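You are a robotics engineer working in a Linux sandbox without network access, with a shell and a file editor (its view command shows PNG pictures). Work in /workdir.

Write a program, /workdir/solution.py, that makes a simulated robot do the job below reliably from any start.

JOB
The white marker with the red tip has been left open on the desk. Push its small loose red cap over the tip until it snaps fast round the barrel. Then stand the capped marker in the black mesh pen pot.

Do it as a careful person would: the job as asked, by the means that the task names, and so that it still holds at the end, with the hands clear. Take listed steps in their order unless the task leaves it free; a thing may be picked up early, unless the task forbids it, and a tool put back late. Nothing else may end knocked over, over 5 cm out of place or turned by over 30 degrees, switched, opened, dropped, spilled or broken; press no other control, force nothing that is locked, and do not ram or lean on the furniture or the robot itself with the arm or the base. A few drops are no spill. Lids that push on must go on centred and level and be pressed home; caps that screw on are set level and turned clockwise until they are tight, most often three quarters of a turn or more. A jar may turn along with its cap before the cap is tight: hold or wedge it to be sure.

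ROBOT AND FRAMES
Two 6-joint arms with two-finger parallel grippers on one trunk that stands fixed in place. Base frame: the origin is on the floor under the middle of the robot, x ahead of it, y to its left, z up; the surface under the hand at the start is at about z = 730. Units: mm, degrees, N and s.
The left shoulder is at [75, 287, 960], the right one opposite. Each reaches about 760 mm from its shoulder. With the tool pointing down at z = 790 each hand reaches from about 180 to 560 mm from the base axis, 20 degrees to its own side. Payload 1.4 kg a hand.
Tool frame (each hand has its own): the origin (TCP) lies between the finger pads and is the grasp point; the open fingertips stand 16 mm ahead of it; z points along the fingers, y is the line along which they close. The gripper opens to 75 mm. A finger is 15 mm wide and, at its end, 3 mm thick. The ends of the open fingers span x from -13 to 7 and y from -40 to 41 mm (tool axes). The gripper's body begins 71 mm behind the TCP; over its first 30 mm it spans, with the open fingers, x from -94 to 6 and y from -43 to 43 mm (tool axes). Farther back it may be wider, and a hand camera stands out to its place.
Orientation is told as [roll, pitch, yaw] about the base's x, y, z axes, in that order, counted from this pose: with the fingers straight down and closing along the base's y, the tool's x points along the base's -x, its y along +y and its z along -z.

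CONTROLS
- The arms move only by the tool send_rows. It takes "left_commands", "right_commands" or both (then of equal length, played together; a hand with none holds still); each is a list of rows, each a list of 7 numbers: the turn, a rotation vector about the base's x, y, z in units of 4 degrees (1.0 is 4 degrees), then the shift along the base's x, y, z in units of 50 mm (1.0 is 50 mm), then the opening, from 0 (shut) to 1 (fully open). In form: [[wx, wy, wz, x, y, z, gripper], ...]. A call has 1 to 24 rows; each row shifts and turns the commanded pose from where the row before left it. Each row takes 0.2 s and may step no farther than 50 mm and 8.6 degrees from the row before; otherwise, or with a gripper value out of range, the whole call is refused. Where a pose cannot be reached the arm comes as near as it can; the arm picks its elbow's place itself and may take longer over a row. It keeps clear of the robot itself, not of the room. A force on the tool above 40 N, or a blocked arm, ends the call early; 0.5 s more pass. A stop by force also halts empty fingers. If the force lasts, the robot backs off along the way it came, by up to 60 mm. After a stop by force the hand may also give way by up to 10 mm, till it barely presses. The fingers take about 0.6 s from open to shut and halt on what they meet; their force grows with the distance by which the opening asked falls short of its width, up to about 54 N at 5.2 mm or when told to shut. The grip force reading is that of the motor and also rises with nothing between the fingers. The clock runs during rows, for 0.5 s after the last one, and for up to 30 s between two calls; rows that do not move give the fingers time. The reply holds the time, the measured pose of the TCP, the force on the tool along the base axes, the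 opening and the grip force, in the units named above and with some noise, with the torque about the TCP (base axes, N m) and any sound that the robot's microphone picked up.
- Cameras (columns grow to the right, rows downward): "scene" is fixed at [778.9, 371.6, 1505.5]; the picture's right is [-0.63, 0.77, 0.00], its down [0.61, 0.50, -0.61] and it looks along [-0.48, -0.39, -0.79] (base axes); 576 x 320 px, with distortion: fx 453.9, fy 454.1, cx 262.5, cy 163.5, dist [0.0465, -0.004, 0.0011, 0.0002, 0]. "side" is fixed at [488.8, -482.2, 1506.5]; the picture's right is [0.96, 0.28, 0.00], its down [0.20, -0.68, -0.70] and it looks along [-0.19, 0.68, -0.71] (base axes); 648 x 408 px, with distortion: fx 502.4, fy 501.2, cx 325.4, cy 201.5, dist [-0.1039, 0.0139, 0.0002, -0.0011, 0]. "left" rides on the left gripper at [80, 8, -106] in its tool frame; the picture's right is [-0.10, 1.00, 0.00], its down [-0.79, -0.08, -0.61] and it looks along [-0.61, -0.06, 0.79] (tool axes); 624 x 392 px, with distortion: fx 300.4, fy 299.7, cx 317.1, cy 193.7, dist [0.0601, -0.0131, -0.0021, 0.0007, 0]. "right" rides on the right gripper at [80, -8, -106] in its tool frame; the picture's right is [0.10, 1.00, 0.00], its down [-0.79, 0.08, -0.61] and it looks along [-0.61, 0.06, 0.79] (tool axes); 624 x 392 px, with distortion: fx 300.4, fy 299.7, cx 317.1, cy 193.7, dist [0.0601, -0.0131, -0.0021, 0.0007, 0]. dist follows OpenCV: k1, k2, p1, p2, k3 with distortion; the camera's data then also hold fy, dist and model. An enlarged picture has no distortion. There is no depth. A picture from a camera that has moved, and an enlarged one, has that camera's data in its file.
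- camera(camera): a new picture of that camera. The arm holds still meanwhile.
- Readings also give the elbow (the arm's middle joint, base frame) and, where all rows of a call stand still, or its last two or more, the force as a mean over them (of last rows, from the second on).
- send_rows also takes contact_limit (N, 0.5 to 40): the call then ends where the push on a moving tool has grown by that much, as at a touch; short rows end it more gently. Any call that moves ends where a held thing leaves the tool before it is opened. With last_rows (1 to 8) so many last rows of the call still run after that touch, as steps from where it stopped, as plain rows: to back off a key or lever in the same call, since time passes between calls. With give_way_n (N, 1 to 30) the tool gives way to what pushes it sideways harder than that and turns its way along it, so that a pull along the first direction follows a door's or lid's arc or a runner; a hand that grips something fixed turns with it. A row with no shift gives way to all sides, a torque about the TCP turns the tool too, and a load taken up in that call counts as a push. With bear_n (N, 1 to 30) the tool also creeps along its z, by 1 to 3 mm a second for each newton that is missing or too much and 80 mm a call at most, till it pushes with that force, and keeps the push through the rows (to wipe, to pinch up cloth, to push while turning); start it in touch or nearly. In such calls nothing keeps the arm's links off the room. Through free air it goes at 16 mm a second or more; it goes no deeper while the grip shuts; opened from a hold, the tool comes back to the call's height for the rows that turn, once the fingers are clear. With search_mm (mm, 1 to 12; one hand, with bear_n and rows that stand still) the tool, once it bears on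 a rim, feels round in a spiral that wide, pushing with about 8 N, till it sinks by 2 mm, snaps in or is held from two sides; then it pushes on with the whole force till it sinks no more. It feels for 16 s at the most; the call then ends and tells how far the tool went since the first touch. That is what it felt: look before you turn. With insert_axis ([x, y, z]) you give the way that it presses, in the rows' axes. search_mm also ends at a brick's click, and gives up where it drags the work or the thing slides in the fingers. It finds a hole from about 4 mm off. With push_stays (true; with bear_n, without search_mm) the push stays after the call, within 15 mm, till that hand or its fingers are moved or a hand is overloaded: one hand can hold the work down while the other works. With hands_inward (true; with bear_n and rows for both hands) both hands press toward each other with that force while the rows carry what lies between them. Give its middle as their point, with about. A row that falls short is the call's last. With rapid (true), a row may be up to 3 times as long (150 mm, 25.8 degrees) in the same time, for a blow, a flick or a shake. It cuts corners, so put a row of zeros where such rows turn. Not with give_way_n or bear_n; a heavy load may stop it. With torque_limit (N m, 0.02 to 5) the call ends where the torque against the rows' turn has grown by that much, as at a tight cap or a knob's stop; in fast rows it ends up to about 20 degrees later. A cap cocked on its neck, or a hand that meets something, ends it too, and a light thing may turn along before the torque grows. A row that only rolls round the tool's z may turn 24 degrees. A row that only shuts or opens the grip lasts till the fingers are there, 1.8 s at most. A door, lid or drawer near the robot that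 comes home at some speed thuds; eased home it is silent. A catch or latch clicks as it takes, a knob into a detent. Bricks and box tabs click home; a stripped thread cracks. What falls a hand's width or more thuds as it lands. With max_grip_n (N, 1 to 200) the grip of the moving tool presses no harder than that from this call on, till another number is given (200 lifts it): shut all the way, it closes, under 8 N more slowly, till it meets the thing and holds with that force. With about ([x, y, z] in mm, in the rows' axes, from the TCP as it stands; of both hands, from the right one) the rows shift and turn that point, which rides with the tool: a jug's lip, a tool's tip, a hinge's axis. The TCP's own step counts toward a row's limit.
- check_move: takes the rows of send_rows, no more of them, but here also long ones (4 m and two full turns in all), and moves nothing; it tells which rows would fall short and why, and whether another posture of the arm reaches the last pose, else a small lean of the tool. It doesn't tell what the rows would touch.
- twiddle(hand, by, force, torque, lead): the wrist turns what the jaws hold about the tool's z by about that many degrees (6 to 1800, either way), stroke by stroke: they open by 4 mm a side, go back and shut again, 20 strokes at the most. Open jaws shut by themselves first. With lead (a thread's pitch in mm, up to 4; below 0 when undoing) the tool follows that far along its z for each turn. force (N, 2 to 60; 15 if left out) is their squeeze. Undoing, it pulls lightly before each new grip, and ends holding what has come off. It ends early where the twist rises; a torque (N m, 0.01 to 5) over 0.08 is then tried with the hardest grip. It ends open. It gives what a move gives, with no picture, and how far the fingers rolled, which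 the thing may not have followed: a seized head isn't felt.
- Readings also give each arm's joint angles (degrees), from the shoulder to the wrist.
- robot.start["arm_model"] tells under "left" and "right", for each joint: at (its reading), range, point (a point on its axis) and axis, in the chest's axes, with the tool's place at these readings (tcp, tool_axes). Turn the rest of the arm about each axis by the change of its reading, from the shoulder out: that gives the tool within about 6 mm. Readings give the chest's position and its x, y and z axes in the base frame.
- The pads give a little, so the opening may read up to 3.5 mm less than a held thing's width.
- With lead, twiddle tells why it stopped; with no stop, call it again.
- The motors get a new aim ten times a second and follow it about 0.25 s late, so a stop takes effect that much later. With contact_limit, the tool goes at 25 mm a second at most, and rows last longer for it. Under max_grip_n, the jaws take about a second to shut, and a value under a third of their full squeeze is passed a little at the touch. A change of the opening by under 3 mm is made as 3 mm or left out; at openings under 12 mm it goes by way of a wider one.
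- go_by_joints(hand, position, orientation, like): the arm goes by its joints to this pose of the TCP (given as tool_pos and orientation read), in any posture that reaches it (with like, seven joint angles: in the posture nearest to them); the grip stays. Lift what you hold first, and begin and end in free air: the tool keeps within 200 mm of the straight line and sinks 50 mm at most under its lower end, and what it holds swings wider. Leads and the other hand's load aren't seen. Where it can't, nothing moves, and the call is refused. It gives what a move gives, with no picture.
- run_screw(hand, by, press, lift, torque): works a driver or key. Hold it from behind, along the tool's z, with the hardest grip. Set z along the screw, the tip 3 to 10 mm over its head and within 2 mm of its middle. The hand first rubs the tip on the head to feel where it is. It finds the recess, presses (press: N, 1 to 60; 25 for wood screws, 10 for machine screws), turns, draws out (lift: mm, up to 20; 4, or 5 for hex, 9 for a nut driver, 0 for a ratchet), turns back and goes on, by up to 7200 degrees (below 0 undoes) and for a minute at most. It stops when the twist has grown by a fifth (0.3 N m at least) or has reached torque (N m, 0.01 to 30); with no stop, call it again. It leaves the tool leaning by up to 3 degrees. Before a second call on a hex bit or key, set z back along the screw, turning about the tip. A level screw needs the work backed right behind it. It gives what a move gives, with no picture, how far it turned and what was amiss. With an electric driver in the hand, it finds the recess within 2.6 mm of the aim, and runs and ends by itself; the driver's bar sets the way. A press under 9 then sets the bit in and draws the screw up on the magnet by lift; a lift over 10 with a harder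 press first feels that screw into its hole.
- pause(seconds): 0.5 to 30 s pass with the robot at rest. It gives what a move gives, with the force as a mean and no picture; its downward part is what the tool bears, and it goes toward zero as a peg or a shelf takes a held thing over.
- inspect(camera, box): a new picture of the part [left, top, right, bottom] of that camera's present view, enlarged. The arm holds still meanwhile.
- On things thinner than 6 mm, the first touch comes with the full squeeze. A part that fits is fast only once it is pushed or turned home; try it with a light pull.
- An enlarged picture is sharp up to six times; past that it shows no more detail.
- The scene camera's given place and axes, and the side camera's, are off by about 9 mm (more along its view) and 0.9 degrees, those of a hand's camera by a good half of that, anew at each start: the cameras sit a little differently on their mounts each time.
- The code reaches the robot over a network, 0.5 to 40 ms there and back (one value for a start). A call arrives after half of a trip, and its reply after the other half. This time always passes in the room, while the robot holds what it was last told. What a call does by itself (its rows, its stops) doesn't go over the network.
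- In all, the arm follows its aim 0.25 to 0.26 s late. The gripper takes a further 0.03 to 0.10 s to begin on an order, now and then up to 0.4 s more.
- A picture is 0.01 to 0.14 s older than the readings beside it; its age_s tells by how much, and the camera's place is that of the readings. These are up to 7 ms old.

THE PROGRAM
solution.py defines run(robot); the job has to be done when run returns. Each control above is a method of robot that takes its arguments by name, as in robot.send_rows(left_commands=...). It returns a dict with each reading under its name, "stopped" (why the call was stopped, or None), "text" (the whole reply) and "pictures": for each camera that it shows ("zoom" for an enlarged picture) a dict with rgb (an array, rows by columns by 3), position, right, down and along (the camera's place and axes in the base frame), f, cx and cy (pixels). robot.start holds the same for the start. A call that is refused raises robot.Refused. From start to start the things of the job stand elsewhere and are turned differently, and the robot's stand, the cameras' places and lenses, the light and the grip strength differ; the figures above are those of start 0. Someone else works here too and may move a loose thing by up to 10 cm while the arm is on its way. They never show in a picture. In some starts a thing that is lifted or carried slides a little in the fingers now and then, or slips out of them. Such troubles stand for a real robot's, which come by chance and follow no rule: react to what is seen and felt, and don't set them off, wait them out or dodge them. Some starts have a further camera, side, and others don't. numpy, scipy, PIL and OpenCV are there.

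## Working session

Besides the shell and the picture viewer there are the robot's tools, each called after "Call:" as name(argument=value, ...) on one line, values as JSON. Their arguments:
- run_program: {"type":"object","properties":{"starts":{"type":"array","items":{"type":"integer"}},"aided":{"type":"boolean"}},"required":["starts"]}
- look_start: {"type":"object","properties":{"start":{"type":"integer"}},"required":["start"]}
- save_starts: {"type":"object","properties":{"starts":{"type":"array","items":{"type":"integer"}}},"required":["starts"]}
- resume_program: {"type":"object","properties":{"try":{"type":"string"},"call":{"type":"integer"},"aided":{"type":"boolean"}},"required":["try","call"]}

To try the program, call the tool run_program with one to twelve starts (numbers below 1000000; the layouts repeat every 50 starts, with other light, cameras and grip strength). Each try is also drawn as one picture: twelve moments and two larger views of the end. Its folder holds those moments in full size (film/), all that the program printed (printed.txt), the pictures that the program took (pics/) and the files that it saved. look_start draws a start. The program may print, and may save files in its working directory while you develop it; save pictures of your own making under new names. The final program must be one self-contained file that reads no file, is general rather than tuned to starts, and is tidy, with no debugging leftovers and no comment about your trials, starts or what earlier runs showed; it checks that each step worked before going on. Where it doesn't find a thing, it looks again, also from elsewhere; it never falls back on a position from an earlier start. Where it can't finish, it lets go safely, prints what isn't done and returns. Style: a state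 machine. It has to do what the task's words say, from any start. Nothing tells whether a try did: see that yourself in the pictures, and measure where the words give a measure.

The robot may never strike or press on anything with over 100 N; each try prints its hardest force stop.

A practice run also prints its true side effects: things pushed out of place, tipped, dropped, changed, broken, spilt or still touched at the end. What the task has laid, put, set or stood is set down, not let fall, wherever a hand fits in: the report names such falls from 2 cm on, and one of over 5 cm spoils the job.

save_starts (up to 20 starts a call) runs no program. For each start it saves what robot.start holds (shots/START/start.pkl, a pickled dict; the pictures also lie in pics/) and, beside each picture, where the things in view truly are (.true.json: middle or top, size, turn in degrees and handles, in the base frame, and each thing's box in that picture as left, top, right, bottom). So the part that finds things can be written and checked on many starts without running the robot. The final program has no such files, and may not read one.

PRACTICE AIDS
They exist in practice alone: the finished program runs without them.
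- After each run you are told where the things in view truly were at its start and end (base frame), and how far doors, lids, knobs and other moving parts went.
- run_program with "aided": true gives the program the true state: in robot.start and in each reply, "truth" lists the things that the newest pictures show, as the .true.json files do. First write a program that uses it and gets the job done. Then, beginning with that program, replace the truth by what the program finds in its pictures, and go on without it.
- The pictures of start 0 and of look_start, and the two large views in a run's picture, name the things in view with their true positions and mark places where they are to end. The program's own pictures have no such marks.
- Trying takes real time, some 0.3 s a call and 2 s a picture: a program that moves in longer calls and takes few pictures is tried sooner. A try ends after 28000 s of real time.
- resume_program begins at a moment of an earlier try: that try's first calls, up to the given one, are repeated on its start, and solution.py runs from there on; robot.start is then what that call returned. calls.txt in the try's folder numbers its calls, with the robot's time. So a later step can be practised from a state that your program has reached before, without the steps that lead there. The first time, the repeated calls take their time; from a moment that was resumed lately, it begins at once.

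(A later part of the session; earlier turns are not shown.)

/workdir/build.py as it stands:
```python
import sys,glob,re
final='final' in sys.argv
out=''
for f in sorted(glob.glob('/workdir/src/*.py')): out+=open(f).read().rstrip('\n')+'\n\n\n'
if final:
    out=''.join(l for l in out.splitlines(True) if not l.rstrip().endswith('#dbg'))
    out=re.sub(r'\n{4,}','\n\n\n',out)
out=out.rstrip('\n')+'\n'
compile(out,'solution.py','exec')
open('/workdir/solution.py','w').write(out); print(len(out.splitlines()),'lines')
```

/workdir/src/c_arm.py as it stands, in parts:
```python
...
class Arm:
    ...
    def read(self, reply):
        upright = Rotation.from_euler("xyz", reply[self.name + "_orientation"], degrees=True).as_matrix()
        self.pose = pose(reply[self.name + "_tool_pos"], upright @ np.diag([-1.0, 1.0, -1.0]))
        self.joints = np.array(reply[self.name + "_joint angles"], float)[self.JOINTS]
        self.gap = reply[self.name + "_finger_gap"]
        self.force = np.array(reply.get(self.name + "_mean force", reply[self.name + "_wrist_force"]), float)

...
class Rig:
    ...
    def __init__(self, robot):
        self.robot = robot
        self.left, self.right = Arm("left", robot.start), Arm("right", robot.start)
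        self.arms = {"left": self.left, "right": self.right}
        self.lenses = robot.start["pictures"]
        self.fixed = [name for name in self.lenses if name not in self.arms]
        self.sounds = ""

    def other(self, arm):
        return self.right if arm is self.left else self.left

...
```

```bash
cd /workdir && cat src/b_vis.py
```

```text
# ------------------------------------------------------------------ vision

def camera_pose(picture):
    axes = np.column_stack([picture["right"], picture["down"], picture["along"]])
    return pose(picture["position"], Rotation.from_matrix(axes).as_matrix())


def sample(image, pixels):
    return map_coordinates(image, [pixels[..., 1], pixels[..., 0]], order=1, mode="nearest")


def depth_inside(polygon, pixels):
    """How many pixels inside a convex polygon each point lies."""
    edge = np.roll(polygon, -1, 0) - polygon
    normal = np.column_stack([edge[:, 1], -edge[:, 0]])
    normal /= np.linalg.norm(normal, axis=1)[:, None] + 1e-12
    return -(pixels @ normal.T - (polygon * normal).sum(1)).max(1)


class View:
    """A picture, freed of distortion and colour cast, with the pose of its camera."""

    def __init__(self, picture, camera):
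        self.picture, self.camera = picture, camera
        self.f = float(picture["f"])
        self.centre = np.array([picture["cx"], picture["cy"]], float)
        self.fingers = []         # outlines of fingers in the picture
        rgb = np.ascontiguousarray(picture["rgb"][..., :3])
        self.height, self.width = rgb.shape[:2]
        if "dist" in picture:
            plain = np.array([[self.f, 0, self.centre[0]], [0, self.f, self.centre[1]], [0, 0, 1]])
            lens = plain.copy()
            lens[1, 1] = picture.get("fy", self.f)
            maps = cv2.initUndistortRectifyMap(lens, np.asarray(picture["dist"], float), None, plain,
                                               (self.width, self.height), cv2.CV_32FC1)
            rgb = cv2.remap(rgb, *maps, cv2.INTER_CUBIC, borderMode=cv2.BORDER_REPLICATE)
        self.raw = rgb  #dbg
        rgb = cv2.GaussianBlur(rgb.astype(np.float32), (0, 0), 0.7)
        pixels = rgb[::4, ::4].reshape(-1, 3)
        white = np.median(pixels[pixels.sum(1) >= np.median(pixels.sum(1))], 0) + 1
        self.rgb = rgb * (white.mean() / white)
        self.redness = np.log((self.rgb[..., 0] + 8) / (self.rgb[..., 1:].max(2) + 8))
        self.light = np.log(self.rgb.mean(2) + 20)

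    @property
    def eye(self):
        return self.camera[:3, 3]

    def depth(self, points):
        return (points - self.eye) @ self.camera[:3, 2]

    def pixels(self, points):
        local = (points - self.eye) @ self.camera[:3, :3]
        return local[..., :2] / np.maximum(local[..., 2:], 1.0) * self.f + self.centre

    def ray(self, pixel):
        return unit(self.camera[:3, :3] @ np.append((pixel - self.centre) / self.f, 1.0))

    def shows(self, pixels, border=3):
        u, v = pixels[..., 0], pixels[..., 1]
        return (u > border) & (u < self.width - 1 - border) & (v > border) & (v < self.height - 1 - border)

    def hull(self, points):
        """The points that make up the outline of a convex part, and their pixels."""
        pixels = self.pixels(points)
        order = cv2.convexHull(pixels.astype(np.float32), returnPoints=False)[:, 0]
        return points[order], pixels[order]

    def mask_fingers(self, tool, gap):
        """Leave out what the fingers of a hand may cover."""
        for side in (-1, 1):
            root = [[7, side * gap / 2, -60], [-70, side * gap / 2, -60]]
            self.fingers.append(self.hull(place(tool, np.vstack([finger_outline(gap, side), root])))[1])

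    def hidden(self, pixels, margin=3):
        """Which pixels are off the picture or on fingers."""
        hidden = ~self.shows(pixels)
        for polygon in self.fingers:
            hidden |= depth_inside(polygon, pixels) > -margin
        return hidden

    def motion_terms(self, points, pixels, normals, pivot):
        """How edge points move along their normals per mm of shift and degree of turn."""
        planes = np.column_stack([normals, -((pixels - self.centre) / self.f * normals).sum(1)])
        shift = planes @ self.camera[:3, :3].T * (self.f / self.depth(points))[:, None]
        return np.column_stack([shift, np.radians(np.cross(points - pivot, shift))])


def outline(view, body, others=()):
    """Visible points of a body's outline: places, pixels, outward normals and kinds.

    A kind is 1 where red ends outwards, -1 where it begins, 2 where black ends, else 0.
    """
    hulls = [view.hull(place(body.pose, points)) + (colour,) for points, colour in body.shape.parts]
    barrel_in_front = (view.eye - body.pose[:3, 3]) @ body.axis < 0
    covers = [view.hull(place(o.pose, p))[1] for o in others for p, c in o.shape.parts if c == RED]
    found = []
    for corners, polygon, colour in hulls:
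        edge = np.roll(polygon, -1, 0) - polygon
        length = np.linalg.norm(edge, axis=1) + 1e-9
        run = np.append(0, np.cumsum(length))
        step = max(run[-1] / 400, 6.0 if colour == WHITE else 3.0)
        along = np.arange(step / 2, run[-1], step)
        k = np.searchsorted(run, along) - 1
        after = (k + 1) % len(polygon)
        share = (along - run[k]) / length[k]
        depth = view.depth(corners)
        true_share = share * depth[k] / (share * depth[k] + (1 - share) * depth[after])
        points = corners[k] + (corners[after] - corners[k]) * true_share[:, None]
        pixels = polygon[k] + edge[k] * share[:, None]
        normals = np.column_stack([edge[k, 1], -edge[k, 0]]) / length[k, None]
        kinds = np.full(len(k), {RED: 1, WHITE: 0, BLACK: 2}[colour])
        keep = ~view.hidden(pixels)
        for _, other, other_colour in hulls:
            if other is polygon or (colour, other_colour, barrel_in_front) == (RED, WHITE, False):
                continue
            inside = depth_inside(other, pixels) > -0.5
            if (colour, other_colour, barrel_in_front) == (WHITE, RED, True):
                kinds[inside] = -1
            else:
                keep &= ~inside
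        for cover in covers:
            keep &= depth_inside(cover, pixels) < -3
        found.append((points[keep], pixels[keep], normals[keep], kinds[keep]))
    return [np.concatenate(column) for column in zip(*found)]


def find_edges(view, pixels, normals, kinds, reach):
    """Offset along each normal, and strength, of the best edge of the wanted kind."""
    steps = np.arange(-reach - 1.5, reach + 1.6, 0.5)
    probe = pixels[:, None] + normals[:, None] * steps[None, :, None]
    redness = np.clip(sample(view.redness, probe), 0, 0.55)
    rgb = np.stack([sample(view.rgb[..., c], probe) for c in range(3)], -1)
    level = rgb.mean(2)
    change = np.linalg.norm(rgb[:, 4:-2] - rgb[:, 2:-4], axis=2) / (level[:, 3:-3] + 40)
    kinds, steps = kinds[:, None], steps[3:-3]
    fall = np.where(kinds == 2, 0.5 * np.log((level[:, 6:] + 20) / (level[:, :-6] + 20)),
                    (redness[:, :-6] - redness[:, 6:]) * kinds)
    score = np.where(kinds == 0, 0.5 * np.minimum(change, 0.3) + 0.02 * change,
                     np.sqrt(np.maximum(fall, 0) * change))
    best = np.argmax(score * (1 - 0.3 * (steps / reach) ** 2), 1)
    rows = np.arange(len(best))
    weight = np.maximum(change - 0.6 * change[rows, best][:, None], 0)
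    weight *= np.abs(steps - steps[best][:, None]) <= 1.5
    return weight @ steps / (weight.sum(1) + 1e-9), score[rows, best]


def robust_step(terms, offsets, weights, slack, pull, reach):
    """Least-squares motion onto the edges, with outliers damped and a pull towards the prior."""
    prior = np.diag(4.0 / slack ** 2)
    step = np.zeros(len(slack))
    for sweep in range(6):
        scale = max(0.4, reach / (2 + sweep))
        weighted = terms.T * (weights / (1 + ((offsets - terms @ step) / scale) ** 2))
        step = np.linalg.solve(weighted @ terms + prior, weighted @ offsets + prior @ pull)
    return step


def track(views, bodies, reaches=(20, 14, 10, 8, 6, 4, 3, 2, 2)):
    """Move the bodies onto their edges in the views; any view but the first may move as well."""
    pivot = bodies[0].middle
    slack = np.repeat(np.ravel([b.slack for b in bodies] + [(8.0, 3.0)] * (len(views) - 1)), 3)
    total = np.zeros(len(slack))
    for reach in reaches:
        columns = []
        for (v, view), (b, body) in itertools.product(enumerate(views), enumerate(bodies)):
            points, pixels, normals, kinds = outline(view, body, [o for o in bodies if o is not body])
            offsets, strength = find_edges(view, pixels, normals, kinds, reach)
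            terms = np.zeros((len(points), len(slack)))
            terms[:, 6 * b:6 * b + 6] = view.motion_terms(points, pixels, normals, body.middle)
            if v:
                first = 6 * (len(bodies) + v - 1)
                terms[:, first:first + 6] = -view.motion_terms(points, pixels, normals, pivot)
            columns.append((terms, offsets, strength, kinds, np.full(len(points), v), np.full(len(points), b)))
        terms, offsets, strength, kinds, in_view, of_body = (np.concatenate(c) for c in zip(*columns))
        weights = np.clip((strength - 0.015) / 0.04, 0, 1) * np.where(kinds == 0, 0.4 * (reach <= 4), 1)
        step = robust_step(terms, offsets, weights, slack, -total, reach)
        total += step
        for body, part in zip(bodies, step.reshape(-1, 6)):
            body.pose = swing(body.middle, turn(part[3:]), part[:3]) @ body.pose
        for view, part in zip(views[1:], step.reshape(-1, 6)[len(bodies):]):
            view.camera = swing(pivot, turn(part[3:]), part[:3]) @ view.camera
    on_edge = (np.abs(offsets - terms @ step) < 1.0) & (strength > np.where(kinds == 0, 0.025, 0.04))

    def share(chosen):
        return on_edge[chosen].sum() / max(chosen.sum(), 24)

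    for b, body in enumerate(bodies):
        body.fit = min(share((of_body == b) & (in_view == v) & (kinds != 0)) for v in range(len(views)))
        body.barrel_fit = share((of_body == b) & (kinds == 0))


def slide(view, body, reach):
    """Swing a body about the camera, by up to reach mm, onto the best red patch; gives the match."""
    size = view.f / max(view.depth(body.middle), 50.0)
    scale = min(1.0, 1.6 / size)
    polygons = [view.hull(place(body.pose, p))[1] * scale for p, c in body.shape.parts if c == RED]
    low, high = np.floor(np.vstack(polygons).min(0)) - 5, np.ceil(np.vstack(polygons).max(0)) + 5
    room = int(reach * size * scale) + 1
    if (high - low).max() > 400:
        return -1.0
    inside = np.zeros((high - low).astype(int)[::-1], np.uint8)
    for polygon in polygons:
        cv2.fillConvexPoly(inside, np.rint((polygon - low) * 16).astype(np.int32), 1, shift=4)
    around = cv2.dilate(inside, np.ones((7, 7))) - inside
    kernel = (inside / inside.sum() - around / around.sum()).astype(np.float32)
    red = cv2.GaussianBlur(np.clip(view.redness / 0.4, 0, 1), (0, 0), 0.4 / scale)
    window = cv2.warpAffine(red, np.array([[scale, 0, room - low[0]], [0, scale, room - low[1]]]),
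                            (kernel.shape[1] + 2 * room, kernel.shape[0] + 2 * room))
    match = cv2.matchTemplate(window, kernel, cv2.TM_CCORR)
    match -= 0.05 * (np.hypot(*(np.indices(match.shape) - room)) / room) ** 2
    _, score, _, best = cv2.minMaxLoc(match)
    pixel = view.pixels(body.middle)
    rotation = np.cross(view.ray(pixel), view.ray(pixel + (np.array(best) - room) / scale))
    body.pose = swing(view.eye, turn(np.degrees(rotation))) @ body.pose
    return score


def with_best_clip(view, body):
    """The cap turned about its axis so that the clip suits the picture best, and no farther than that."""
    def score(candidate):
        _, pixels, normals, kinds = outline(view, candidate)
        offsets, strength = find_edges(view, pixels, normals, kinds, 3)
        good = (strength > 0.04) & (np.abs(offsets) < 1.5)
        return (np.where(good, 0.3, -1.0) * (kinds != 0)).sum()

    turned = {a: body.moved(swing(body.middle, turn(body.axis * a))) for a in range(-180, 180, 10)}
    return turned[max(turned, key=lambda a: score(turned[a]) - abs(a) / 60)]


def settle_on(view, body):
    """Fit a roughly placed body to one view."""
    if body.shape is MARKER:
        track([view], [body])
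        return body
    plain = Body(Shape("", tuple(p for p in body.shape.parts if p is not CLIP), CAP.middle), body.pose, body.slack)
    track([view], [plain], (12, 10, 8, 6, 4, 3))
    body = with_best_clip(view, Body(body.shape, plain.pose, body.slack))
    track([view], [body], (8, 6, 4, 3, 2, 2))
    return body


def red_spots(view):
    """Places on the desk where the view shows a red patch about as big as the cap or the tip."""
    count, labels, stats, centres = cv2.connectedComponentsWithStats((view.redness > 0.25).astype(np.uint8))
    spots = []
    for k in range(1, count):
        ray = view.ray(centres[k])
        if stats[k, 4] < 8 or ray[2] > -0.3 or view.redness[labels == k].max() < 0.45:
            continue
        spot = view.eye + ray * (DESK + 14 - view.eye[2]) / ray[2]
        size = view.depth(spot) / view.f
        within = all(low < c < high for c, (low, high) in zip(spot, WORK_AREA))
        if within and 50 < stats[k, 4] * size ** 2 < 2000 and stats[k, 2:4].max() * size < 85:
            spots.append(spot)
    return spots


def pot_spots(view, level):
    """Places at a level where the view shows a thin dark ring over a dark disc, as (match, foot)."""
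    cell = 2.5
    grid = np.stack(np.meshgrid(*(np.arange(*span, cell) for span in WORK_AREA), indexing="ij"), -1)

    def layer(height):
        points = np.dstack([grid, np.full(grid.shape[:2], level + height)]).reshape(-1, 3)
        pixels = view.pixels(points)
        light = np.where(view.hidden(pixels, 0), np.nan, sample(view.light, pixels))
        return np.pad(light.reshape(grid.shape[:2]), 24, constant_values=np.nan)

    def ring(light, radius, azimuth):
        i, j = np.rint(heading(azimuth)[:2] * radius / cell).astype(int) + 24
        return light[i:i + grid.shape[0], j:j + grid.shape[1]]

    rim, foot = layer(POT_HEIGHT - 2), layer(3)
    match = np.zeros(grid.shape[:2])
    for a in range(0, 360, 10):
        line = np.minimum(ring(rim, 37.5, a), ring(rim, 40, a))
        thin = np.minimum(ring(rim, 47, a), ring(rim, 30, a)) - line
        match += np.nan_to_num(np.clip(thin / 0.15, -0.3, 1), nan=0.1) / 54
        solid = ring(foot, 52, a) - np.maximum(ring(foot, 28, a), ring(foot, 10, a))
        match += np.nan_to_num(np.clip(solid / 0.3, -1, 1), nan=0.3) / 108
    peaks = np.argwhere((match == cv2.dilate(match, np.ones((31, 31)))) & (match > 0.35))
    return [(match[i, j], np.append(grid[i, j], level)) for i, j in peaks]


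def resting_ways(shape, spot):
    """The ways in which a shape can rest on the desk at a spot."""
    ways = [(frame(heading(a), UP), RADIUS) for a in range(0, 180 if shape is CAP else 360, 12)]
    if shape is CAP:
        ways += [(turn(UP * a), CAP_LENGTH / 2) for a in range(0, 360, 90)]
    return [(Body(shape, pose(spot - axes @ shape.middle, axes), (15.0, 3.0)), DESK + height)
            for axes, height in ways]


def guesses(view, shape, spot, reach):
    """Resting poses of a shape near a spot, as (match, body), the best first."""
    found = []
    for body, height in resting_ways(shape, spot):
        ray = body.middle - view.eye
        body.pose = shifted(body.pose, ray * (height - body.middle[2]) / ray[2])
        found.append((slide(view, body, reach), body))
    return sorted(found, key=lambda entry: -entry[0])


def recognise(view, shape, spot, reach=20.0):
    """The shape resting near the spot in an enlarged view, or None."""
    ranked = [body for match, body in guesses(view, shape, spot, reach) if match > 0.3]
    tried = []
    for body in ranked:
        if len(tried) < 4 and all(angle_between(body.axis, other.axis) > 20 for other in tried):
            tried.append(body)
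    fitted = [(guess.moved(np.eye(4)), settle_on(view, guess)) for guess in tried]
    fitted = [body for guess, body in fitted
              if abs(angle_between(body.axis, UP) - angle_between(guess.axis, UP)) < 12
              and abs(view.depth(body.middle) / view.depth(guess.middle) - 1) < 0.18]
    best = max(fitted, key=lambda body: body.fit + 0.5 * body.barrel_fit * (shape is CAPPED), default=None)
    note("recognise", shape.name, spot.round(), [f"{b.fit:.2f}/{b.barrel_fit:.2f}" for b in fitted], best and best.axis.round(2))  #dbg
    return best if best and best.fit > 0.65 else None


def camera_in_hand(view, gap):
    """The pose of a hand's camera in its tool frame, found from the open fingers, and the fit.

    The view's own camera pose is the nominal one, in the tool frame.
    """
    points, tangents = [], []
    for side in (-1, 1):
        corners = finger_outline(gap, side)
        for a, b, count in zip(corners, corners[1:], (14, 10, 4, 4, 14)):
            points.append(a + (b - a) * np.linspace(0.15, 0.85, count)[:, None])
            tangents.append(np.tile(unit(b - a) * side, (count, 1)))
    points = np.vstack(points)
    along = view.pixels(points + 0.1 * np.vstack(tangents)) - view.pixels(points)
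    normals = np.column_stack([-along[:, 1], along[:, 0]]) / np.linalg.norm(along, axis=1)[:, None]

    down, right = np.gradient(cv2.GaussianBlur(view.light, (0, 0), 1.5))
    shifts = np.array(list(itertools.product(range(-13, 14), range(-13, 14), range(-24, 25, 2))), float)
    shifts = shifts @ view.camera[:3, :3].T
    pixels = np.rint(view.pixels(points + shifts[:, None])).astype(int)
    u, v = pixels[..., 0].clip(0, view.width - 1), pixels[..., 1].clip(0, view.height - 1)
    rise = right[v, u] * normals[:, 0] + down[v, u] * normals[:, 1]
    match = np.sqrt(np.clip(np.maximum(rise, -0.3 * rise), 0, 0.15)).mean(1)
    view.camera = shifted(view.camera, -shifts[match.argmax()])

    slack, total = np.array([30.0] * 3 + [1.5] * 3), np.zeros(6)
    for reach in (4, 3, 2, 2):
        pixels = view.pixels(points)
        offsets, strength = find_edges(view, pixels, normals, np.full(len(points), 2), reach)
        terms = -view.motion_terms(points, pixels, normals, view.eye)
        step = robust_step(terms, offsets, np.clip(strength / 0.05, 0, 1), slack, -total, reach)
        total += step
        view.camera = swing(view.eye, turn(step[3:]), step[:3]) @ view.camera
    return view.camera, float(np.mean((np.abs(offsets - terms @ step) < 0.7) & (strength > 0.02)))
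```

```bash
cd /workdir && cat src/d_plan.py src/e_scout.py src/z_dbg.py
```

```text
# ---------------------------------------------------------------- planning

PAD_X = -1.0                      # tool x of the middle of the pads
DIP = 6.5                         # how far the fingertips reach below a lying thing's axis
OPENING = 40.0                    # gap of the fingers round a thing they do not hold
RUN_UP = 110.0                    # how far from the marker's shoulder the cap starts


@dataclass(frozen=True, eq=False)
class Grip:
    """A way to take a thing that rests on the desk."""
    station: float                # where the pads meet it, along its axis
    side: np.ndarray              # level direction from the thing to the hand's camera
    lean: float                   # how far the fingers point away from that side

    def tool(self, body):
        sin, cos = math.sin(math.radians(self.lean)), math.cos(math.radians(self.lean))
        if body.standing:
            up = body.axis * np.sign(body.axis[2])
            side, depth = unit(across(self.side, up)), 0.0
        else:
            up, side = unit(across(UP, body.axis)), body.axis * np.sign(body.axis @ self.side)
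            depth = (((FINGER[:, 0] - PAD_X) * sin + FINGER[:, 2] * cos).max() - DIP) / cos
        axes = frame(-up * cos - side * sin, np.cross(side, up))
        return pose(body.at(self.station) - axes @ (PAD_X, 0, depth), axes)

    def hover(self, body, height):
        """The tool above its grip, drawn back as far as the camera needs to see the thing well."""
        tool = shifted(self.tool(body), UP * height)
        off_centre = place(inverse(tool), body.middle)[0] - 10
        return shifted(tool, unit(across(self.side, UP)) * max(0.0, off_centre) * height / 120)


def comfort(arm, tool, pot):
    """Room of a tool pose to the joints' limits, the pot and the trunk: 1 is ample, below 0 too little."""
    ease = (arm.ease(tool) - 5) / 15
    if ease < 0:
        return ease
    return min(1.0, ease, (room_to_pot(tool, pot) - 10) / 30, room_to_trunk(tool) / 20)


def working_grips(body):
    """The grips from which the job can go on, the preferred ones first."""
    if body.shape is MARKER:
        return [Grip(-17, body.axis, lean) for lean in (0, 10, 20, -10, 30, -20)]
    if body.shape is CAPPED:
        return [Grip(25, -body.axis, lean) for lean in (-20, -10, 0)]
    if not body.standing:
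        return [Grip(28, -body.axis, lean) for lean in (-30, -20, -10, 0)]
    if body.axis[2] < 0:
        return []
    clip = angle_about(UP, X_AXIS, body.pose[:3, 0])
    return [Grip(30, heading(clip + half + off), lean)
            for off in (0, -15, 15, -30, 30, -90, 90) for lean in (20, 30, 10) for half in (0, 180)]


def handling_grips(body):
    """Grips that are good enough to move a thing elsewhere."""
    if body.standing:
        return [Grip(20 + 10 * body.axis[2], heading(a), 25) for a in range(0, 360, 20)]
    station = {MARKER: -35, CAP: 20, CAPPED: -27}[body.shape]
    return [Grip(station, body.axis * end, lean) for lean in (0, 15, -15, 30, -30) for end in (1, -1)]


def best_grip(arm, body, grips, pot):
    """The most comfortable of some grips, as (comfort, grip)."""
    def rate(grip):
        return min(comfort(arm, grip.tool(body), pot), comfort(arm, grip.hover(body, 120), pot))
    return max(((rate(grip), grip) for grip in grips), key=lambda entry: entry[0], default=(-1.0, None))


def meeting(left, right, home, pot, shunned):
    """Tool poses of both hands with the cap home on the marker, where the cameras look from two sides."""
    def ways(arm, spot, push, axis):
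        for roll in range(0, 360, 15):
            tool = pose(spot, turn(axis * roll) @ frame(axis, UP)) @ inverse(arm.load.pose)
            rating = comfort(arm, tool, pot)
            if rating > 0 and arm is right:
                rating = min(rating, comfort(arm, shifted(tool, axis * RUN_UP), pot))
            if rating > 0 and arm.lowest(tool) > DESK + 80:
                pressed = arm.pressing(tool, spot, axis * push)
                rating = min(rating, (arm.ease(pressed) - 3) / 10)
                eye = unit(across(place(tool, arm.camera[:3, 3]) - spot, axis))
                if rating > 0:
                    yield rating, tool, eye, arm.balls(tool), arm.balls(pressed)

    best = (0.0, None, None)
    for offset in ((50, -15, 125), (50, -15, 150), (0, -40, 150), (60, -70, 170)):
        spot = np.append(home[:2], DESK) + offset
        for azimuth, elevation in itertools.product(range(165, 300, 15), (30, 15, 45)):
            axis = heading(azimuth, elevation)
            lefts = list(ways(left, spot, 15.0, axis))
            appeal = 0.5 if any(angle_between(axis, other) < 25 for other in shunned) else 1.0
            for a, b in itertools.product(lefts, ways(right, spot, -15.0, axis) if lefts else ()):
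                rating = appeal * min(a[0], b[0]) * (1 - (a[2] @ b[2]) ** 2)
                if rating > best[0]:
                    rating *= min(1.0, (room_between(a[3], b[3]) - 10) / 20, (room_between(a[4], b[4]) + 20) / 25)
                    best = max(best, (rating, a[1], b[1]), key=lambda entry: entry[0])
        if best[0] > 0.75:
            break
    note("meeting", round(best[0], 2), spot.round(), None if best[1] is None else ((best[1] @ left.load.pose)[:3, 2].round(2), left.solve(best[1]).round(), right.solve(best[2]).round(), round(room_between(left.balls(best[1]), right.balls(best[2])))))  #dbg
    return best[1:]


def holding(load, centre, axis, closing):
    """The tool pose that gives a load's centre and axis, with the fingers closing along a direction."""
    axes = frame(axis, closing) @ frame(load.axis, Y_AXIS).T
    return pose(centre - axes @ load.centre, axes)


def laying(arm, taker, spot, pot):
    """The tool pose that lays a load at a spot so that it is then easy to take in a working grip."""
    def rate(tool):
        laid = arm.load.moved(tool)
        return min(comfort(arm, tool, pot), comfort(arm, shifted(tool, UP * 110), pot),
                   best_grip(taker, laid, working_grips(laid), pot)[0])

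    side = math.copysign(1, arm.load.axis[0])
    tools = [holding(arm.load, spot, heading(a), heading(a - 90) * side) for a in range(0, 360, 5)]
    return max(((rate(tool), tool) for tool in tools), key=lambda entry: entry[0])


def standing_in(arm, load, pot):
    """The tool pose that stands the capped marker on the pot's floor, as (comfort, pose)."""
    def option(slant, swerve):
        azimuth = arm.bearing(pot) + swerve
        centre = pot + UP * (POT_FLOOR + (BARREL_LENGTH + CAP_LENGTH) / 2)
        tool = holding(load, centre, heading(azimuth, 90 - slant), heading(azimuth + 90))
        rating = min(comfort(arm, shifted(tool, UP * lift), None) for lift in (0, POT_HEIGHT + 30))
        return rating - abs(slant) / 40 - abs(swerve) / 200, tool

    options = itertools.product((0, 5, -5, 10, -10), (0, 15, -15, 30, -30, 45, -45))
    return max((option(*pair) for pair in options), key=lambda entry: entry[0])


def watching(arm, pot, clear_of, shunned):
    """A tool pose from which the hand's camera sees the pot, and a cap over it against the far room."""
    def option(reach, height, swerve):
        eye = pot + UP * height - heading(arm.bearing(pot) + swerve) * reach
        tool = pose(eye, frame(pot + UP * (POT_HEIGHT + 35) - eye, UP)) @ inverse(arm.camera)
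        rating = min(comfort(arm, tool, None), (arm.lowest(tool) - CLEAR) / 10,
                     (room_between(arm.balls(tool), clear_of) - 25) / 25)
        tried = any(distance(tool, other) < 80 for other in shunned)
        return rating - reach / 1000 - height / 300 - abs(swerve - 15) / 300 - 0.5 * tried, tool

    options = itertools.product((280, 340, 400, 470, 550), (220, 245, 280, 330), (15, 0, 30, -15))
    return max((option(*triple) for triple in options), key=lambda entry: entry[0])[1]
# ----------------------------------------------------------------- finding

class Scout:
    """Finds and measures things through the cameras."""
    LOOKOUTS = ((290, 130, 1000), (400, 250, 980), (240, 330, 1020))

    def __init__(self, rig):
        self.rig = rig

    def search(self, shape, views):
        """A shape resting on the desk, from plain views and close looks at the likeliest spots; or None."""
        if shape is POT:
            return self.search_pot(views)
        leads = [(guesses(view, shape, spot, 8)[0][0], name, spot)
                 for name, view in views.items() for spot in red_spots(view)]
        for match, name, spot in sorted(leads, key=lambda lead: -lead[0])[:6]:
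            view = self.rig.look_closely(name, spot, 45 if shape is CAP else 90) if match > 0.35 else None
            body = view and recognise(view, shape, spot)
            show("search", view, [body])  #dbg
            if body:
                return body
        return None

    def search_pot(self, views):
        leads = [(match, name, spot) for name, view in views.items()
                 for error in ((0, -18, 18, -36, 36) if name in self.rig.arms else (0,))
                 for match, spot in pot_spots(view, DESK + error)]
        for match, name, spot in sorted(leads, key=lambda lead: -lead[0])[:4]:
            pot = Body(POT, pose(spot, np.eye(3)), (25.0, 3.0))
            view = self.rig.look_closely(name, place(pot.pose, POT.points()), 25)
            if view:
                track([view], [pot])
                show("pot", view, [pot])  #dbg
                note("pot", name, round(match, 2), spot.round(), round(pot.fit, 2), pot.at(0).round(), pot.axis.round(2))  #dbg
                if pot.fit > 0.45:
                    return pot
        return None

    def find(self, shape):
        """Search through all cameras as they stand, then with the empty hands at other places."""
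        rig = self.rig
        for lookout in (None, *self.LOOKOUTS):
            for arm in rig.arms.values():
                if lookout and not arm.load:
                    rig.travel(arm, arm.reaching(np.array(lookout) * (1, arm.side, 1)))
            body = self.search(shape, {name: rig.look(name) for name in rig.lenses})
            if body:
                return body
        raise Missing(f"the {shape.name} is nowhere to be seen")

    def sight(self, arm, body, reach):
        """Where a thing is, from a close view of where it is thought to be; None if it is not there."""
        points = np.vstack([place(body.pose, body.shape.points(RED)), body.at(0 if body.shape is CAP else -20)])
        view = self.rig.look_closely(arm.name, points, reach + 10)
        if view is None:
            return None
        seen = body.moved(np.eye(4), (reach / 2, 3.0))
        slide(view, seen, reach)
        seen = settle_on(view, seen)
        show("sight", view, [seen])  #dbg
        note("sight", body.shape.name, round(seen.fit, 2), round(seen.barrel_fit, 2), "moved", (seen.middle - body.middle).round(1), round(angle_between(seen.axis, body.axis), 1), "in tool", place(inverse(arm.pose), seen.pose[:3, 3]).round(1), (arm.pose[:3, :3].T @ seen.axis).round(2))  #dbg
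        return seen if seen.fit > 0.6 and angle_between(seen.axis, body.axis) < 15 else None

    def check_load(self, arm):
        """Measure anew how a held thing sits in the fingers."""
        seen = self.sight(arm, arm.held(), 12)
        if seen:
            arm.load = seen.moved(inverse(arm.pose))

    def sight_in_pot(self, name, upright):
        """Whether the cap shows above the rim, near where it would be with the marker upright."""
        view = self.rig.look_closely(name, upright.middle, 70)
        if view is None:
            return False
        leanings = [np.zeros(3), *(heading(a) * lean for a in range(0, 360, 45) for lean in (14, 28))]
        caps = [Body(CAP, swing(upright.at(-60), turn(lean)) @ upright.pose, (20.0, 6.0)) for lean in leanings]
        matches = [slide(view, cap, 25) for cap in caps]
        caps = [settle_on(view, caps[k]) for k in np.argsort(matches)[-3:]]
        cap = max(caps, key=lambda cap: cap.fit)
        offset = cap.middle - upright.middle
        show("inpot", view, [cap])  #dbg
        note("in pot", name, round(cap.fit, 2), offset.round(), round(angle_between(cap.axis, UP)))  #dbg
        return cap.fit > 0.55 and np.hypot(*offset[:2]) < 75 and abs(offset[2] + 5) < 30
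np.set_printoptions(suppress=True, linewidth=200, legacy="1.25")  #dbg
DBG = {"n": 0, "robot": None}  #dbg
def note(*a):  #dbg
    with open("log.txt", "a") as f: print(*a, file=f)  #dbg
def show(tag, view, bodies):  #dbg
    if view is None: return  #dbg
    im = np.ascontiguousarray(view.raw[..., ::-1]).copy()  #dbg
    for b in bodies:  #dbg
        if b is None: continue  #dbg
        _, px, _, kinds = outline(view, b, [o for o in bodies if o is not None and o is not b])  #dbg
        for (u, v), k in zip(px, kinds): cv2.circle(im, (int(round(u)), int(round(v))), 0, (0, 255, 0) if k else (255, 255, 0), -1)  #dbg
    for P in view.fingers: cv2.polylines(im, [np.rint(P).astype(np.int32)], True, (120, 60, 0), 1)  #dbg
    cv2.putText(im, tag + " " + " ".join(f"{b.fit:.2f}/{b.barrel_fit:.2f}" for b in bodies if b), (3, 380 if im.shape[0] > 385 else 310), 0, 0.5, (255, 255, 255), 1)  #dbg
    DBG["n"] += 1  #dbg
    cv2.imwrite(f"v{DBG['n']:03d}_{tag}.jpg", im, [cv2.IMWRITE_JPEG_QUALITY, 90])  #dbg
    pic = {k: v for k, v in view.picture.items() if k != "rgb"}  #dbg
    pic["png"] = cv2.imencode(".png", np.ascontiguousarray(view.picture["rgb"]))[1]  #dbg
    pickle.dump(dict(pic=pic, camera=view.camera, fingers=view.fingers, bodies=[(b.shape.name, b.pose, b.fit, b.barrel_fit) for b in bodies if b]), open(f"v{DBG['n']:03d}_{tag}.pkl", "wb"))  #dbg
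```

```bash
cd /workdir && cat src/f_job.py; cat tools/rep.py
```

```text
# --------------------------------------------------------------------- job

class Job:
    """The job as a state machine: each state is a method that returns the next state."""
    MOST_SETBACKS = 14

    def __init__(self, robot):
        self.rig = Rig(robot)
        self.scout = Scout(self.rig)
        self.left, self.right = self.rig.left, self.rig.right
        self.leads = {}           # where things on the desk were last seen, by shape
        self.pot = None           # the middle of the pot's foot
        self.home = None          # the centre of the marker as first taken: a free patch of the desk
        self.skew = np.eye(4)     # from the left arm's reckoning to the right arm's
        self.engaged = False      # the cap is held at the tip or on it
        self.capped = False
        self.upright = None       # the marker standing in the pot, as the left arm reckons
        self.tried_axes, self.tried_lookouts = [], []
        self.setbacks = 0
        self.trouble = ""

    def run(self):
        state = self.survey
        while state:
            note("==", state.__name__, self.rig.reply["t"])  #dbg
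            try:
                state = state()
            except (Setback, self.rig.robot.Refused) as setback:
                note("SETBACK", setback)  #dbg
                self.trouble = str(setback)
                self.setbacks += 5 if isinstance(setback, Missing) else 1
                state = self.recover

    # ---- states that steer

    def survey(self):
        rig = self.rig
        pictures = rig.robot.start["pictures"]
        for arm in rig.arms.values():
            rig.calibrate(arm, pictures[arm.name])
        views = {name: rig.view(name, picture) for name, picture in pictures.items()}
        self.leads = {shape: self.scout.search(shape, views) for shape in (MARKER, CAP, POT)}
        return self.choose

    def choose(self):
        """The next step, from what is done and what the hands hold."""
        if self.pot is None:
            self.pot = np.append(self.locate(POT).at(0)[:2], DESK)
        if not self.capped:
            if not self.right.load:
                return self.take_cap
            return self.line_up if self.left.load else self.take_marker
        if not self.left.load:
            return self.check_pot if self.upright else self.take_capped
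        return self.carry_to_pot if self.left.load.axis[0] < 0 else self.turn_round

    def recover(self):
        """Draw the hands apart and up after a setback."""
        if self.setbacks > self.MOST_SETBACKS:
            return self.give_up
        rig = self.rig
        for arm in rig.arms.values():
            if not arm.load:
                rig.grip(arm, OPENING)
        if self.engaged:
            self.engaged = False
            rig.move(self.right, shifted(self.right.pose, self.tried_axes[-1] * 65), pace=8.0)
        for arm in rig.arms.values():
            rig.rise(arm)
        return self.choose

    def give_up(self):
        """Put down what is held, and tell what is left to do."""
        for arm in (self.right, self.left):
            try:
                if arm.load:
                    self.put_back(arm)
                self.rig.grip(arm, OPENING)
                self.rig.rise(arm)
            except (Setback, self.rig.robot.Refused) as setback:
                print(f"The {arm.name} hand could not be cleared: {setback}")
        undone = "" if self.capped else "the cap is not on the marker, and "
        print(f"Not done: {undone}the marker does not stand in the pot ({self.trouble}).")

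    # ---- taking and laying down

    def take_cap(self):
        return self.fetch(self.right, CAP)

    def take_marker(self):
        return self.fetch(self.left, MARKER)

    def take_capped(self):
        return self.fetch(self.left, CAPPED)

    def turn_round(self):
        """Lay the capped marker down so that the same hand can take it by the cap."""
        self.scout.check_load(self.left)
        self.lay_down(self.left, self.left)
        return self.choose

    def locate(self, shape):
        return self.leads.pop(shape, None) or self.scout.find(shape)

    def fetch(self, arm, shape):
        """Take a thing in a working grip; if it lies awkwardly for that, first move it."""
        body = self.locate(shape)
        rating, grip = best_grip(arm, body, working_grips(body), self.pot)
        note("grip", round(rating, 2), grip and (grip.side.round(2), grip.lean))  #dbg
        if rating > 0:
            self.take(arm, body, grip)
            return self.choose
        for helper in (arm, self.rig.other(arm)):
            rating, grip = best_grip(helper, body, handling_grips(body), self.pot)
            if rating > 0:
                if helper.load:
                    self.put_back(helper)
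                self.take(helper, body, grip)
                self.lay_down(helper, arm)
                self.setbacks += 1
                return self.choose
        raise Missing(f"the {shape.name} lies where no hand can take it")

    def take(self, arm, body, grip):
        """Take a thing from the desk, looking at it anew at every stage of the way down."""
        rig = self.rig
        arm.opening = OPENING / 75
        rig.travel(arm, grip.hover(body, 120), then=[grip.hover(body, 60), grip.tool(body)])
        if not arm.calibrated:
            rig.calibrate(arm, rig.look(arm.name).picture)
        for height, reach in ((120, 45), (60, 20), (20, 12), (0, 8), (0, 6), (0, 6)):
            if height < 120:
                rig.move(arm, grip.hover(body, height), within=None if height > 30 else 1.5)
            seen = self.scout.sight(arm, body, reach)
            if seen is None:
                raise Setback(f"the {body.shape.name} is no longer where it was seen")
            body = seen
            miss = place(inverse(arm.pose), grip.tool(body)[:3, 3])
            if np.abs(miss).max() < 2.0:
                break
        rig.grip(arm, 0)
        note("gap", arm.gap, rig.reply[arm.name + "_finger_force"], "miss", miss.round(1), round(twist(arm.pose, grip.tool(body)), 1), "F", arm.force)  #dbg
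        if not 14 < arm.gap < 24:
            raise Setback(f"the fingers missed the {body.shape.name}")
        load = body.moved(inverse(arm.pose))
        arm.load = load.moved(pose(-Y_AXIS * load.at(grip.station)[1], np.eye(3)))
        arm.source = (body.centre, body.axis, arm.pose[:3, 1])
        if self.home is None and body.shape is MARKER:
            self.home = body.centre
        rig.rise(arm)
        self.scout.check_load(arm)

    def set_down(self, arm, tool):
        rig = self.rig
        rig.travel(arm, shifted(tool, UP * 10), then=[tool], within=2.5)
        rig.move(arm, shifted(tool, -UP * 3), pace=5.0)
        note("laid", (arm.pose - tool)[:3, 3].round(1), arm.force)  #dbg
        self.leads[arm.load.shape], arm.load = arm.held(), None
        rig.grip(arm, OPENING)
        rig.rise(arm)

    def put_back(self, arm):
        self.set_down(arm, holding(arm.load, *arm.source))

    def lay_down(self, arm, taker):
        rating, tool = laying(arm, taker, self.home, self.pot)
        note("laying", round(rating, 2), arm.load.moved(tool).axis.round(2))  #dbg
        self.set_down(arm, tool)

    # ---- capping

    def line_up(self):
        """Bring the cap's mouth just in front of the tip."""
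        rig, left, right = self.rig, self.left, self.right
        tool_left, tool_right = meeting(left, right, self.home, self.pot, self.tried_axes)
        if tool_left is None:
            self.put_back(left)
            self.put_back(right)
            raise Setback("the hands cannot meet as they hold the parts")
        axis = left.load.moved(tool_left).axis
        self.tried_axes.append(axis)
        rig.travel(right, shifted(tool_right, axis * RUN_UP))
        rig.travel(left, tool_left, within=3.0)
        self.engaged, self.skew = True, np.eye(4)
        rig.move(right, shifted(tool_right, axis * 70), within=3.0)
        self.sight_joint(35, both=False)
        for gap in (44, 37, 37, 37, 37):
            self.bring_cap(gap, within=1.0)
            self.sight_joint(6, both=True)
            if gap < 40 and np.hypot(*self.cap_offset()[:2]) < 1.5:
                return self.slide_on
        raise Setback("the cap would not line up with the tip")

    def slide_on(self):
        for gap in (25, 12, 0):
            self.bring_cap(gap)
            if self.cap_offset()[2] > gap + 8:
                raise Setback("the cap caught on the tip")
        return self.press_home

    def press_home(self):
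        """Press harder until the cap snaps on, then try it with a light pull."""
        rig, left, right = self.rig, self.left, self.right
        joint, rest = left.held(), {left: left.pose, right: right.pose}

        def ramp(start, end):
            forces = [*np.linspace(start, end, 2 + int(abs(end - start) / 2)), end, end]
            rig.play({arm: [arm.pressing(tool, joint.at(0), joint.axis * force * arm.side) for force in forces]
                      for arm, tool in rest.items()})
            note("ramp", end, self.cap_offset().round(1), "moved", [((a.pose - t)[:3, 3] @ joint.pose[:3, :3]).round(1).tolist() for a, t in rest.items()], [round(twist(a.pose, t), 1) for a, t in rest.items()], "F", [round(a.force @ joint.axis, 1) for a in rest], rig.sounds)  #dbg
            return end

        rig.sounds, force = "", 0.0
        while "snap" not in rig.sounds and force < 22:
            force = ramp(force, max(7.0, force + 3))
        ramp(force, 0.0)
        seated = self.cap_offset()[2]
        ramp(0.0, -3.0)
        given = self.cap_offset()[2] - seated
        ramp(-3.0, 0.0)
        if "snap" not in rig.sounds.rpartition("pop")[2] or seated > 6 or given > 7:
            raise Setback("the cap did not snap fast")
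        return self.let_go_cap

    def let_go_cap(self):
        rig, left, right = self.rig, self.left, self.right
        cap = right.held()
        clip = inverse(self.skew @ left.pose)[:3, :3] @ cap.pose[:3, 1]
        left.load = Body(CAPPED, pose(left.load.at(0), frame(left.load.axis, clip)))
        right.load, self.capped, self.engaged = None, True, False
        rig.grip(right, OPENING)
        rig.move(right, shifted(right.pose, cap.axis * 70))
        return self.choose

    def cap_offset(self):
        """The cap's mouth in the marker's frame."""
        return place(inverse(self.skew @ self.left.held().pose), self.right.held().at(0))

    def bring_cap(self, gap, within=None):
        """Put the cap on the marker's axis, its mouth a gap from the shoulder."""
        marker, cap = self.left.held().moved(self.skew), self.right.held()
        rotation = turn(np.degrees(np.cross(cap.axis, marker.axis)))
        goal = swing(cap.at(0), rotation, marker.at(gap) - cap.at(0)) @ self.right.pose
        self.rig.move(self.right, goal, pace=6.0, within=within)
        note("bring", gap, self.cap_offset().round(1), self.right.force, self.left.force)  #dbg

    def sight_joint(self, reach, both):
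        """Measure how the cap stands to the marker, with the right hand's camera or with both."""
        rig, left, right = self.rig, self.left, self.right
        marker, cap = left.held((reach / 2, 3.0)).moved(self.skew), right.held()
        views = [rig.look_closely("right", np.vstack([marker.at(-25), cap.at(CAP_LENGTH)]), reach + 15)]
        if reach > 10:
            slide(views[0], marker, reach)
        track(views, [marker, cap])
        if both:
            own = left.held((3.0, 2.0))
            views.append(rig.look_closely("left", np.vstack([own.at(-15), own.at(55)]), 15))
            track(views[1:], [own])
            left.load = own.moved(inverse(left.pose))
            views[1].camera = marker.pose @ inverse(own.pose) @ views[1].camera
            views[1].mask_fingers(right.pose, right.gap)
            note("  single", place(inverse(marker.pose), cap.at(0)).round(1), round(angle_between(marker.axis, cap.axis), 1), round(marker.fit, 2), round(cap.fit, 2), "own", round(own.fit, 2), left.load.at(0).round(1))  #dbg
            track(views, [marker, cap])
        right.load = cap.moved(inverse(right.pose))
        self.skew = marker.pose @ inverse(left.held().pose)
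        for view in views: show("joint", view, [marker, cap])  #dbg
        note("joint", self.cap_offset().round(1), round(angle_between(marker.axis, cap.axis), 1), round(marker.fit, 2), round(cap.fit, 2), "load", right.load.at(0).round(1), right.load.axis.round(3))  #dbg
        if min(marker.fit, cap.fit) < 0.5:
            raise Setback("the tip and the cap were not seen together")

    # ---- standing it in the pot

    def carry_to_pot(self):
        """Hold the marker upright just over the middle of the pot, watched by the right hand's camera."""
        rig, left, right = self.rig, self.left, self.right
        rating, tool = standing_in(left, left.load, self.pot)
        if rating < -0.4:
            raise Missing("the pot is out of reach")
        hover = shifted(tool, UP * (POT_HEIGHT + 28))
        note("standing", round(rating, 2), left.solve(tool).round(), left.load.moved(tool).axis.round(2))  #dbg
        swept = np.vstack([left.balls(p) for p in (*rig.route(left, hover), tool)])
        self.tried_lookouts.append(watching(right, self.pot, swept, self.tried_lookouts))
        right.opening = 1.0
        rig.travel(right, self.tried_lookouts[-1])
        self.upright = left.load.moved(tool)
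        rig.travel(left, hover, within=3.0)
        self.scout.check_load(left)
        self.skew, pot = np.eye(4), self.scout.search(POT, {"right": rig.look("right")})
        for reach in (50, 15, 15, 15, 15):
            pot, marker = self.sight_over_pot(pot, reach)
            middle, rear = marker.at(POT_HEIGHT / 2 - BARREL_LENGTH), marker.at(-BARREL_LENGTH)
            if reach < 20 and np.hypot(*middle[:2]) < 6:
                self.upright = left.held().moved(pose(UP * (POT_FLOOR - rear[2]), np.eye(3)))
                return self.lower
            shift = np.array([-middle[0], -middle[1], POT_HEIGHT + 16 - rear[2]])
            rig.move(left, shifted(left.pose, shift), pace=12.0, within=2.5)
        raise Setback("the marker would not line up with the pot")

    def sight_over_pot(self, pot, reach):
        """The pot, and the held marker in the pot's frame, from the right hand's camera."""
        left = self.left
        marker = left.held((reach / 2, 3.0)).moved(self.skew)
        view = pot and self.rig.look_closely(
            "right", np.vstack([place(body.pose, body.shape.points()) for body in (pot, marker)]), reach)
        if view:
            pot = pot.moved(np.eye(4), (5.0, 2.0))
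            track([view], [pot])
        if not view or pot.fit < 0.4:
            self.pot = None
            raise Setback("the pot is no longer where it was seen")
        slide(view, marker, reach)
        view.mask_fingers(marker.pose @ inverse(left.load.pose), left.gap)
        track([view], [marker])
        show("over", view, [pot, marker])  #dbg
        relative = marker.moved(inverse(pot.pose))
        note("over", round(pot.fit, 2), round(marker.fit, 2), round(marker.barrel_fit, 2), "rear", relative.at(-BARREL_LENGTH).round(1), "axis", relative.axis.round(2), left.held().axis.round(2), "skew", (marker.middle - left.held().middle).round())  #dbg
        if marker.fit + marker.barrel_fit < 0.8:
            raise Setback("the marker was not seen over the pot")
        self.skew = marker.pose @ inverse(left.held().pose)
        return pot, relative

    def lower(self):
        """Lower the marker until the pot's floor bears it, and let go."""
        rig, left = self.rig, self.left
        goal = self.upright.pose @ inverse(left.load.pose)
        for height in (80, 45, 10):
            rig.move(left, shifted(goal, UP * height), pace=10.0, within=4.0)
        for _ in range(6):
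            before = left.pose[2, 3]
            rig.move(left, shifted(left.pose, -UP * 4), pace=5.0)
            note("low", (left.pose - goal)[:3, 3].round(1), left.force)  #dbg
            if before - left.pose[2, 3] < 1.5 and before < goal[2, 3] + 6:
                break
        self.upright, left.load = left.held(), None
        rig.grip(left, OPENING)
        rig.move(left, shifted(left.pose, UP * 20 - left.pose[:3, 2] * 75), pace=10.0)
        return self.check_pot

    def check_pot(self):
        rig = self.rig
        rig.rise(self.left)
        upright, self.upright = self.upright, None
        if any(self.scout.sight_in_pot(name, upright) for name in ("left", "right", *rig.fixed)):
            print("Done: the capped marker stands in the pot.")
            return None
        raise Setback("the marker was not seen standing in the pot")


def run(robot):
    Job(robot).run()
import sys,glob,os,re
ds=sorted(glob.glob('/workdir/runs/*'))[-int(sys.argv[1]):]
for d in ds:
    L=open(d+'/log.txt').read().splitlines() if os.path.exists(d+'/log.txt') else []
    P=open(d+'/printed.txt').read().strip().splitlines()
    print(os.path.basename(d),'|',P[-1][:150] if P else '')
    st=''
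    for l in L:
        if l.startswith('=='): st=l.split()[1]
        if l.startswith(('SETBACK','STOP')) or (l.startswith('TEXT') and l!="TEXT ['heard: snap']"): print('    ',st,l[:190])
    f=[float(l.split()[-1]) if 0 else float(re.search(r'sight \D+ ([\d.]+)',l).group(1)) for l in L if l.startswith('sight')]
    sn=[l.split()[1] for l in L if l.startswith('ramp') and 'snap' in l][:1]
    print('     min sight',min(f,default=0),'snap',sn,'|',' ; '.join(l[:34] for l in L if l.startswith('over'))[:150],'|',' ; '.join(l for l in L if l.startswith('in pot')))
```

```bash
cd /workdir && python3 - <<'E'
p='src/c_arm.py'; s=open(p).read()
s=s.replace('''        self.sounds = ""

    def other''','''        self.sounds = ""
        self.reply = robot.start  #dbg

    def other''')
open(p,'w').write(s)
E
python3 build.py
```

```text
1438 lines
```

Call:
run_program(starts=[1], aided=true)

```text
start 1: the program ran to its end; ended at 151 s after 130 calls; force stops 0; side effects: none; picture: runs/016_start1/film.png
truly, at the start (base frame, mm): marker middle [316.0, -21.0, 739.0], turned -90.0 degrees; pen pot middle [478.0, 136.0, 779.0], turned 18.0 degrees; ink pad lid middle [310.0, 240.0, 742.0], turned to -0.0 degrees (shut 0.0, open 170.0); ink pad middle [314.0, 240.0, 735.0], turned -90.0 degrees; marker cap middle [400.0, -182.0, 750.0], turned -90.0 degrees; dial middle [500.0, -120.0, 778.0], turned to 0.0 degrees (shut 0.0, open 355.0); kitchen timer middle [500.0, -120.0, 747.0], turned -90.0 degrees; headphones middle [350.0, -420.0, 767.0], turned -70.0 degrees; desk bell middle [290.0, 460.0, 761.0], turned -90.0 degrees; pencil middle [530.0, -300.0, 734.0], turned -80.0 degrees
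truly, at the end (base frame, mm): marker middle [483.0, 133.0, 797.0], turned 100.0 degrees; pen pot middle [478.0, 136.0, 779.0], turned 18.0 degrees; marker cap middle [484.0, 132.0, 849.0], turned -65.0 degrees; dial middle [500.0, -120.0, 778.0], turned to 0.0 degrees (shut 0.0, open 355.0); ink pad lid middle [310.0, 240.0, 742.0], turned to -0.0 degrees (shut 0.0, open 170.0); ink pad middle [314.0, 240.0, 735.0], turned -90.0 degrees; kitchen timer middle [500.0, -120.0, 747.0], turned -90.0 degrees; pencil middle [530.0, -300.0, 734.0], turned -80.0 degrees; headphones middle [350.0, -420.0, 767.0], turned -70.0 degrees; eraser middle [510.0, -380.0, 736.0], turned -65.0 degrees; rubber stamp middle [700.0, 180.0, 769.0], turned 0.0 degrees; desk bell middle [290.0, 460.0, 761.0], turned -90.0 degrees; hole punch lever middle [730.0, -241.0, 788.0], turned to -0.0 degrees (shut 0.0, open 16.0); calculator middle [620.0, -450.0, 740.0], turned -98.0 degrees; stapler arm middle [711.0, -60.0, 771.0], turned to -0.0 degrees (shut 0.0, open 9.0); letter tray middle [680.0, 380.0, 762.0], turned -90.0 degrees
truly, parts that move: ink pad lid turns from 0 (shut) to 170 (open) degrees: -0 at the start, -0 to -0 on the way, -0 at the end; dial turns from 0 (shut) to 355 (open) degrees: 0 at the start, 0 to 0 on the way, 0 at the end; hole punch lever turns from 0 (shut) to 16 (open) degrees: -0 at the start, -0 to -0 on the way, -0 at the end; stapler arm turns from 0 (shut) to 9 (open) degrees: -0 at the start, -0 to -0 on the way, -0 at the end
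Done: the capped marker stands in the pot.
```

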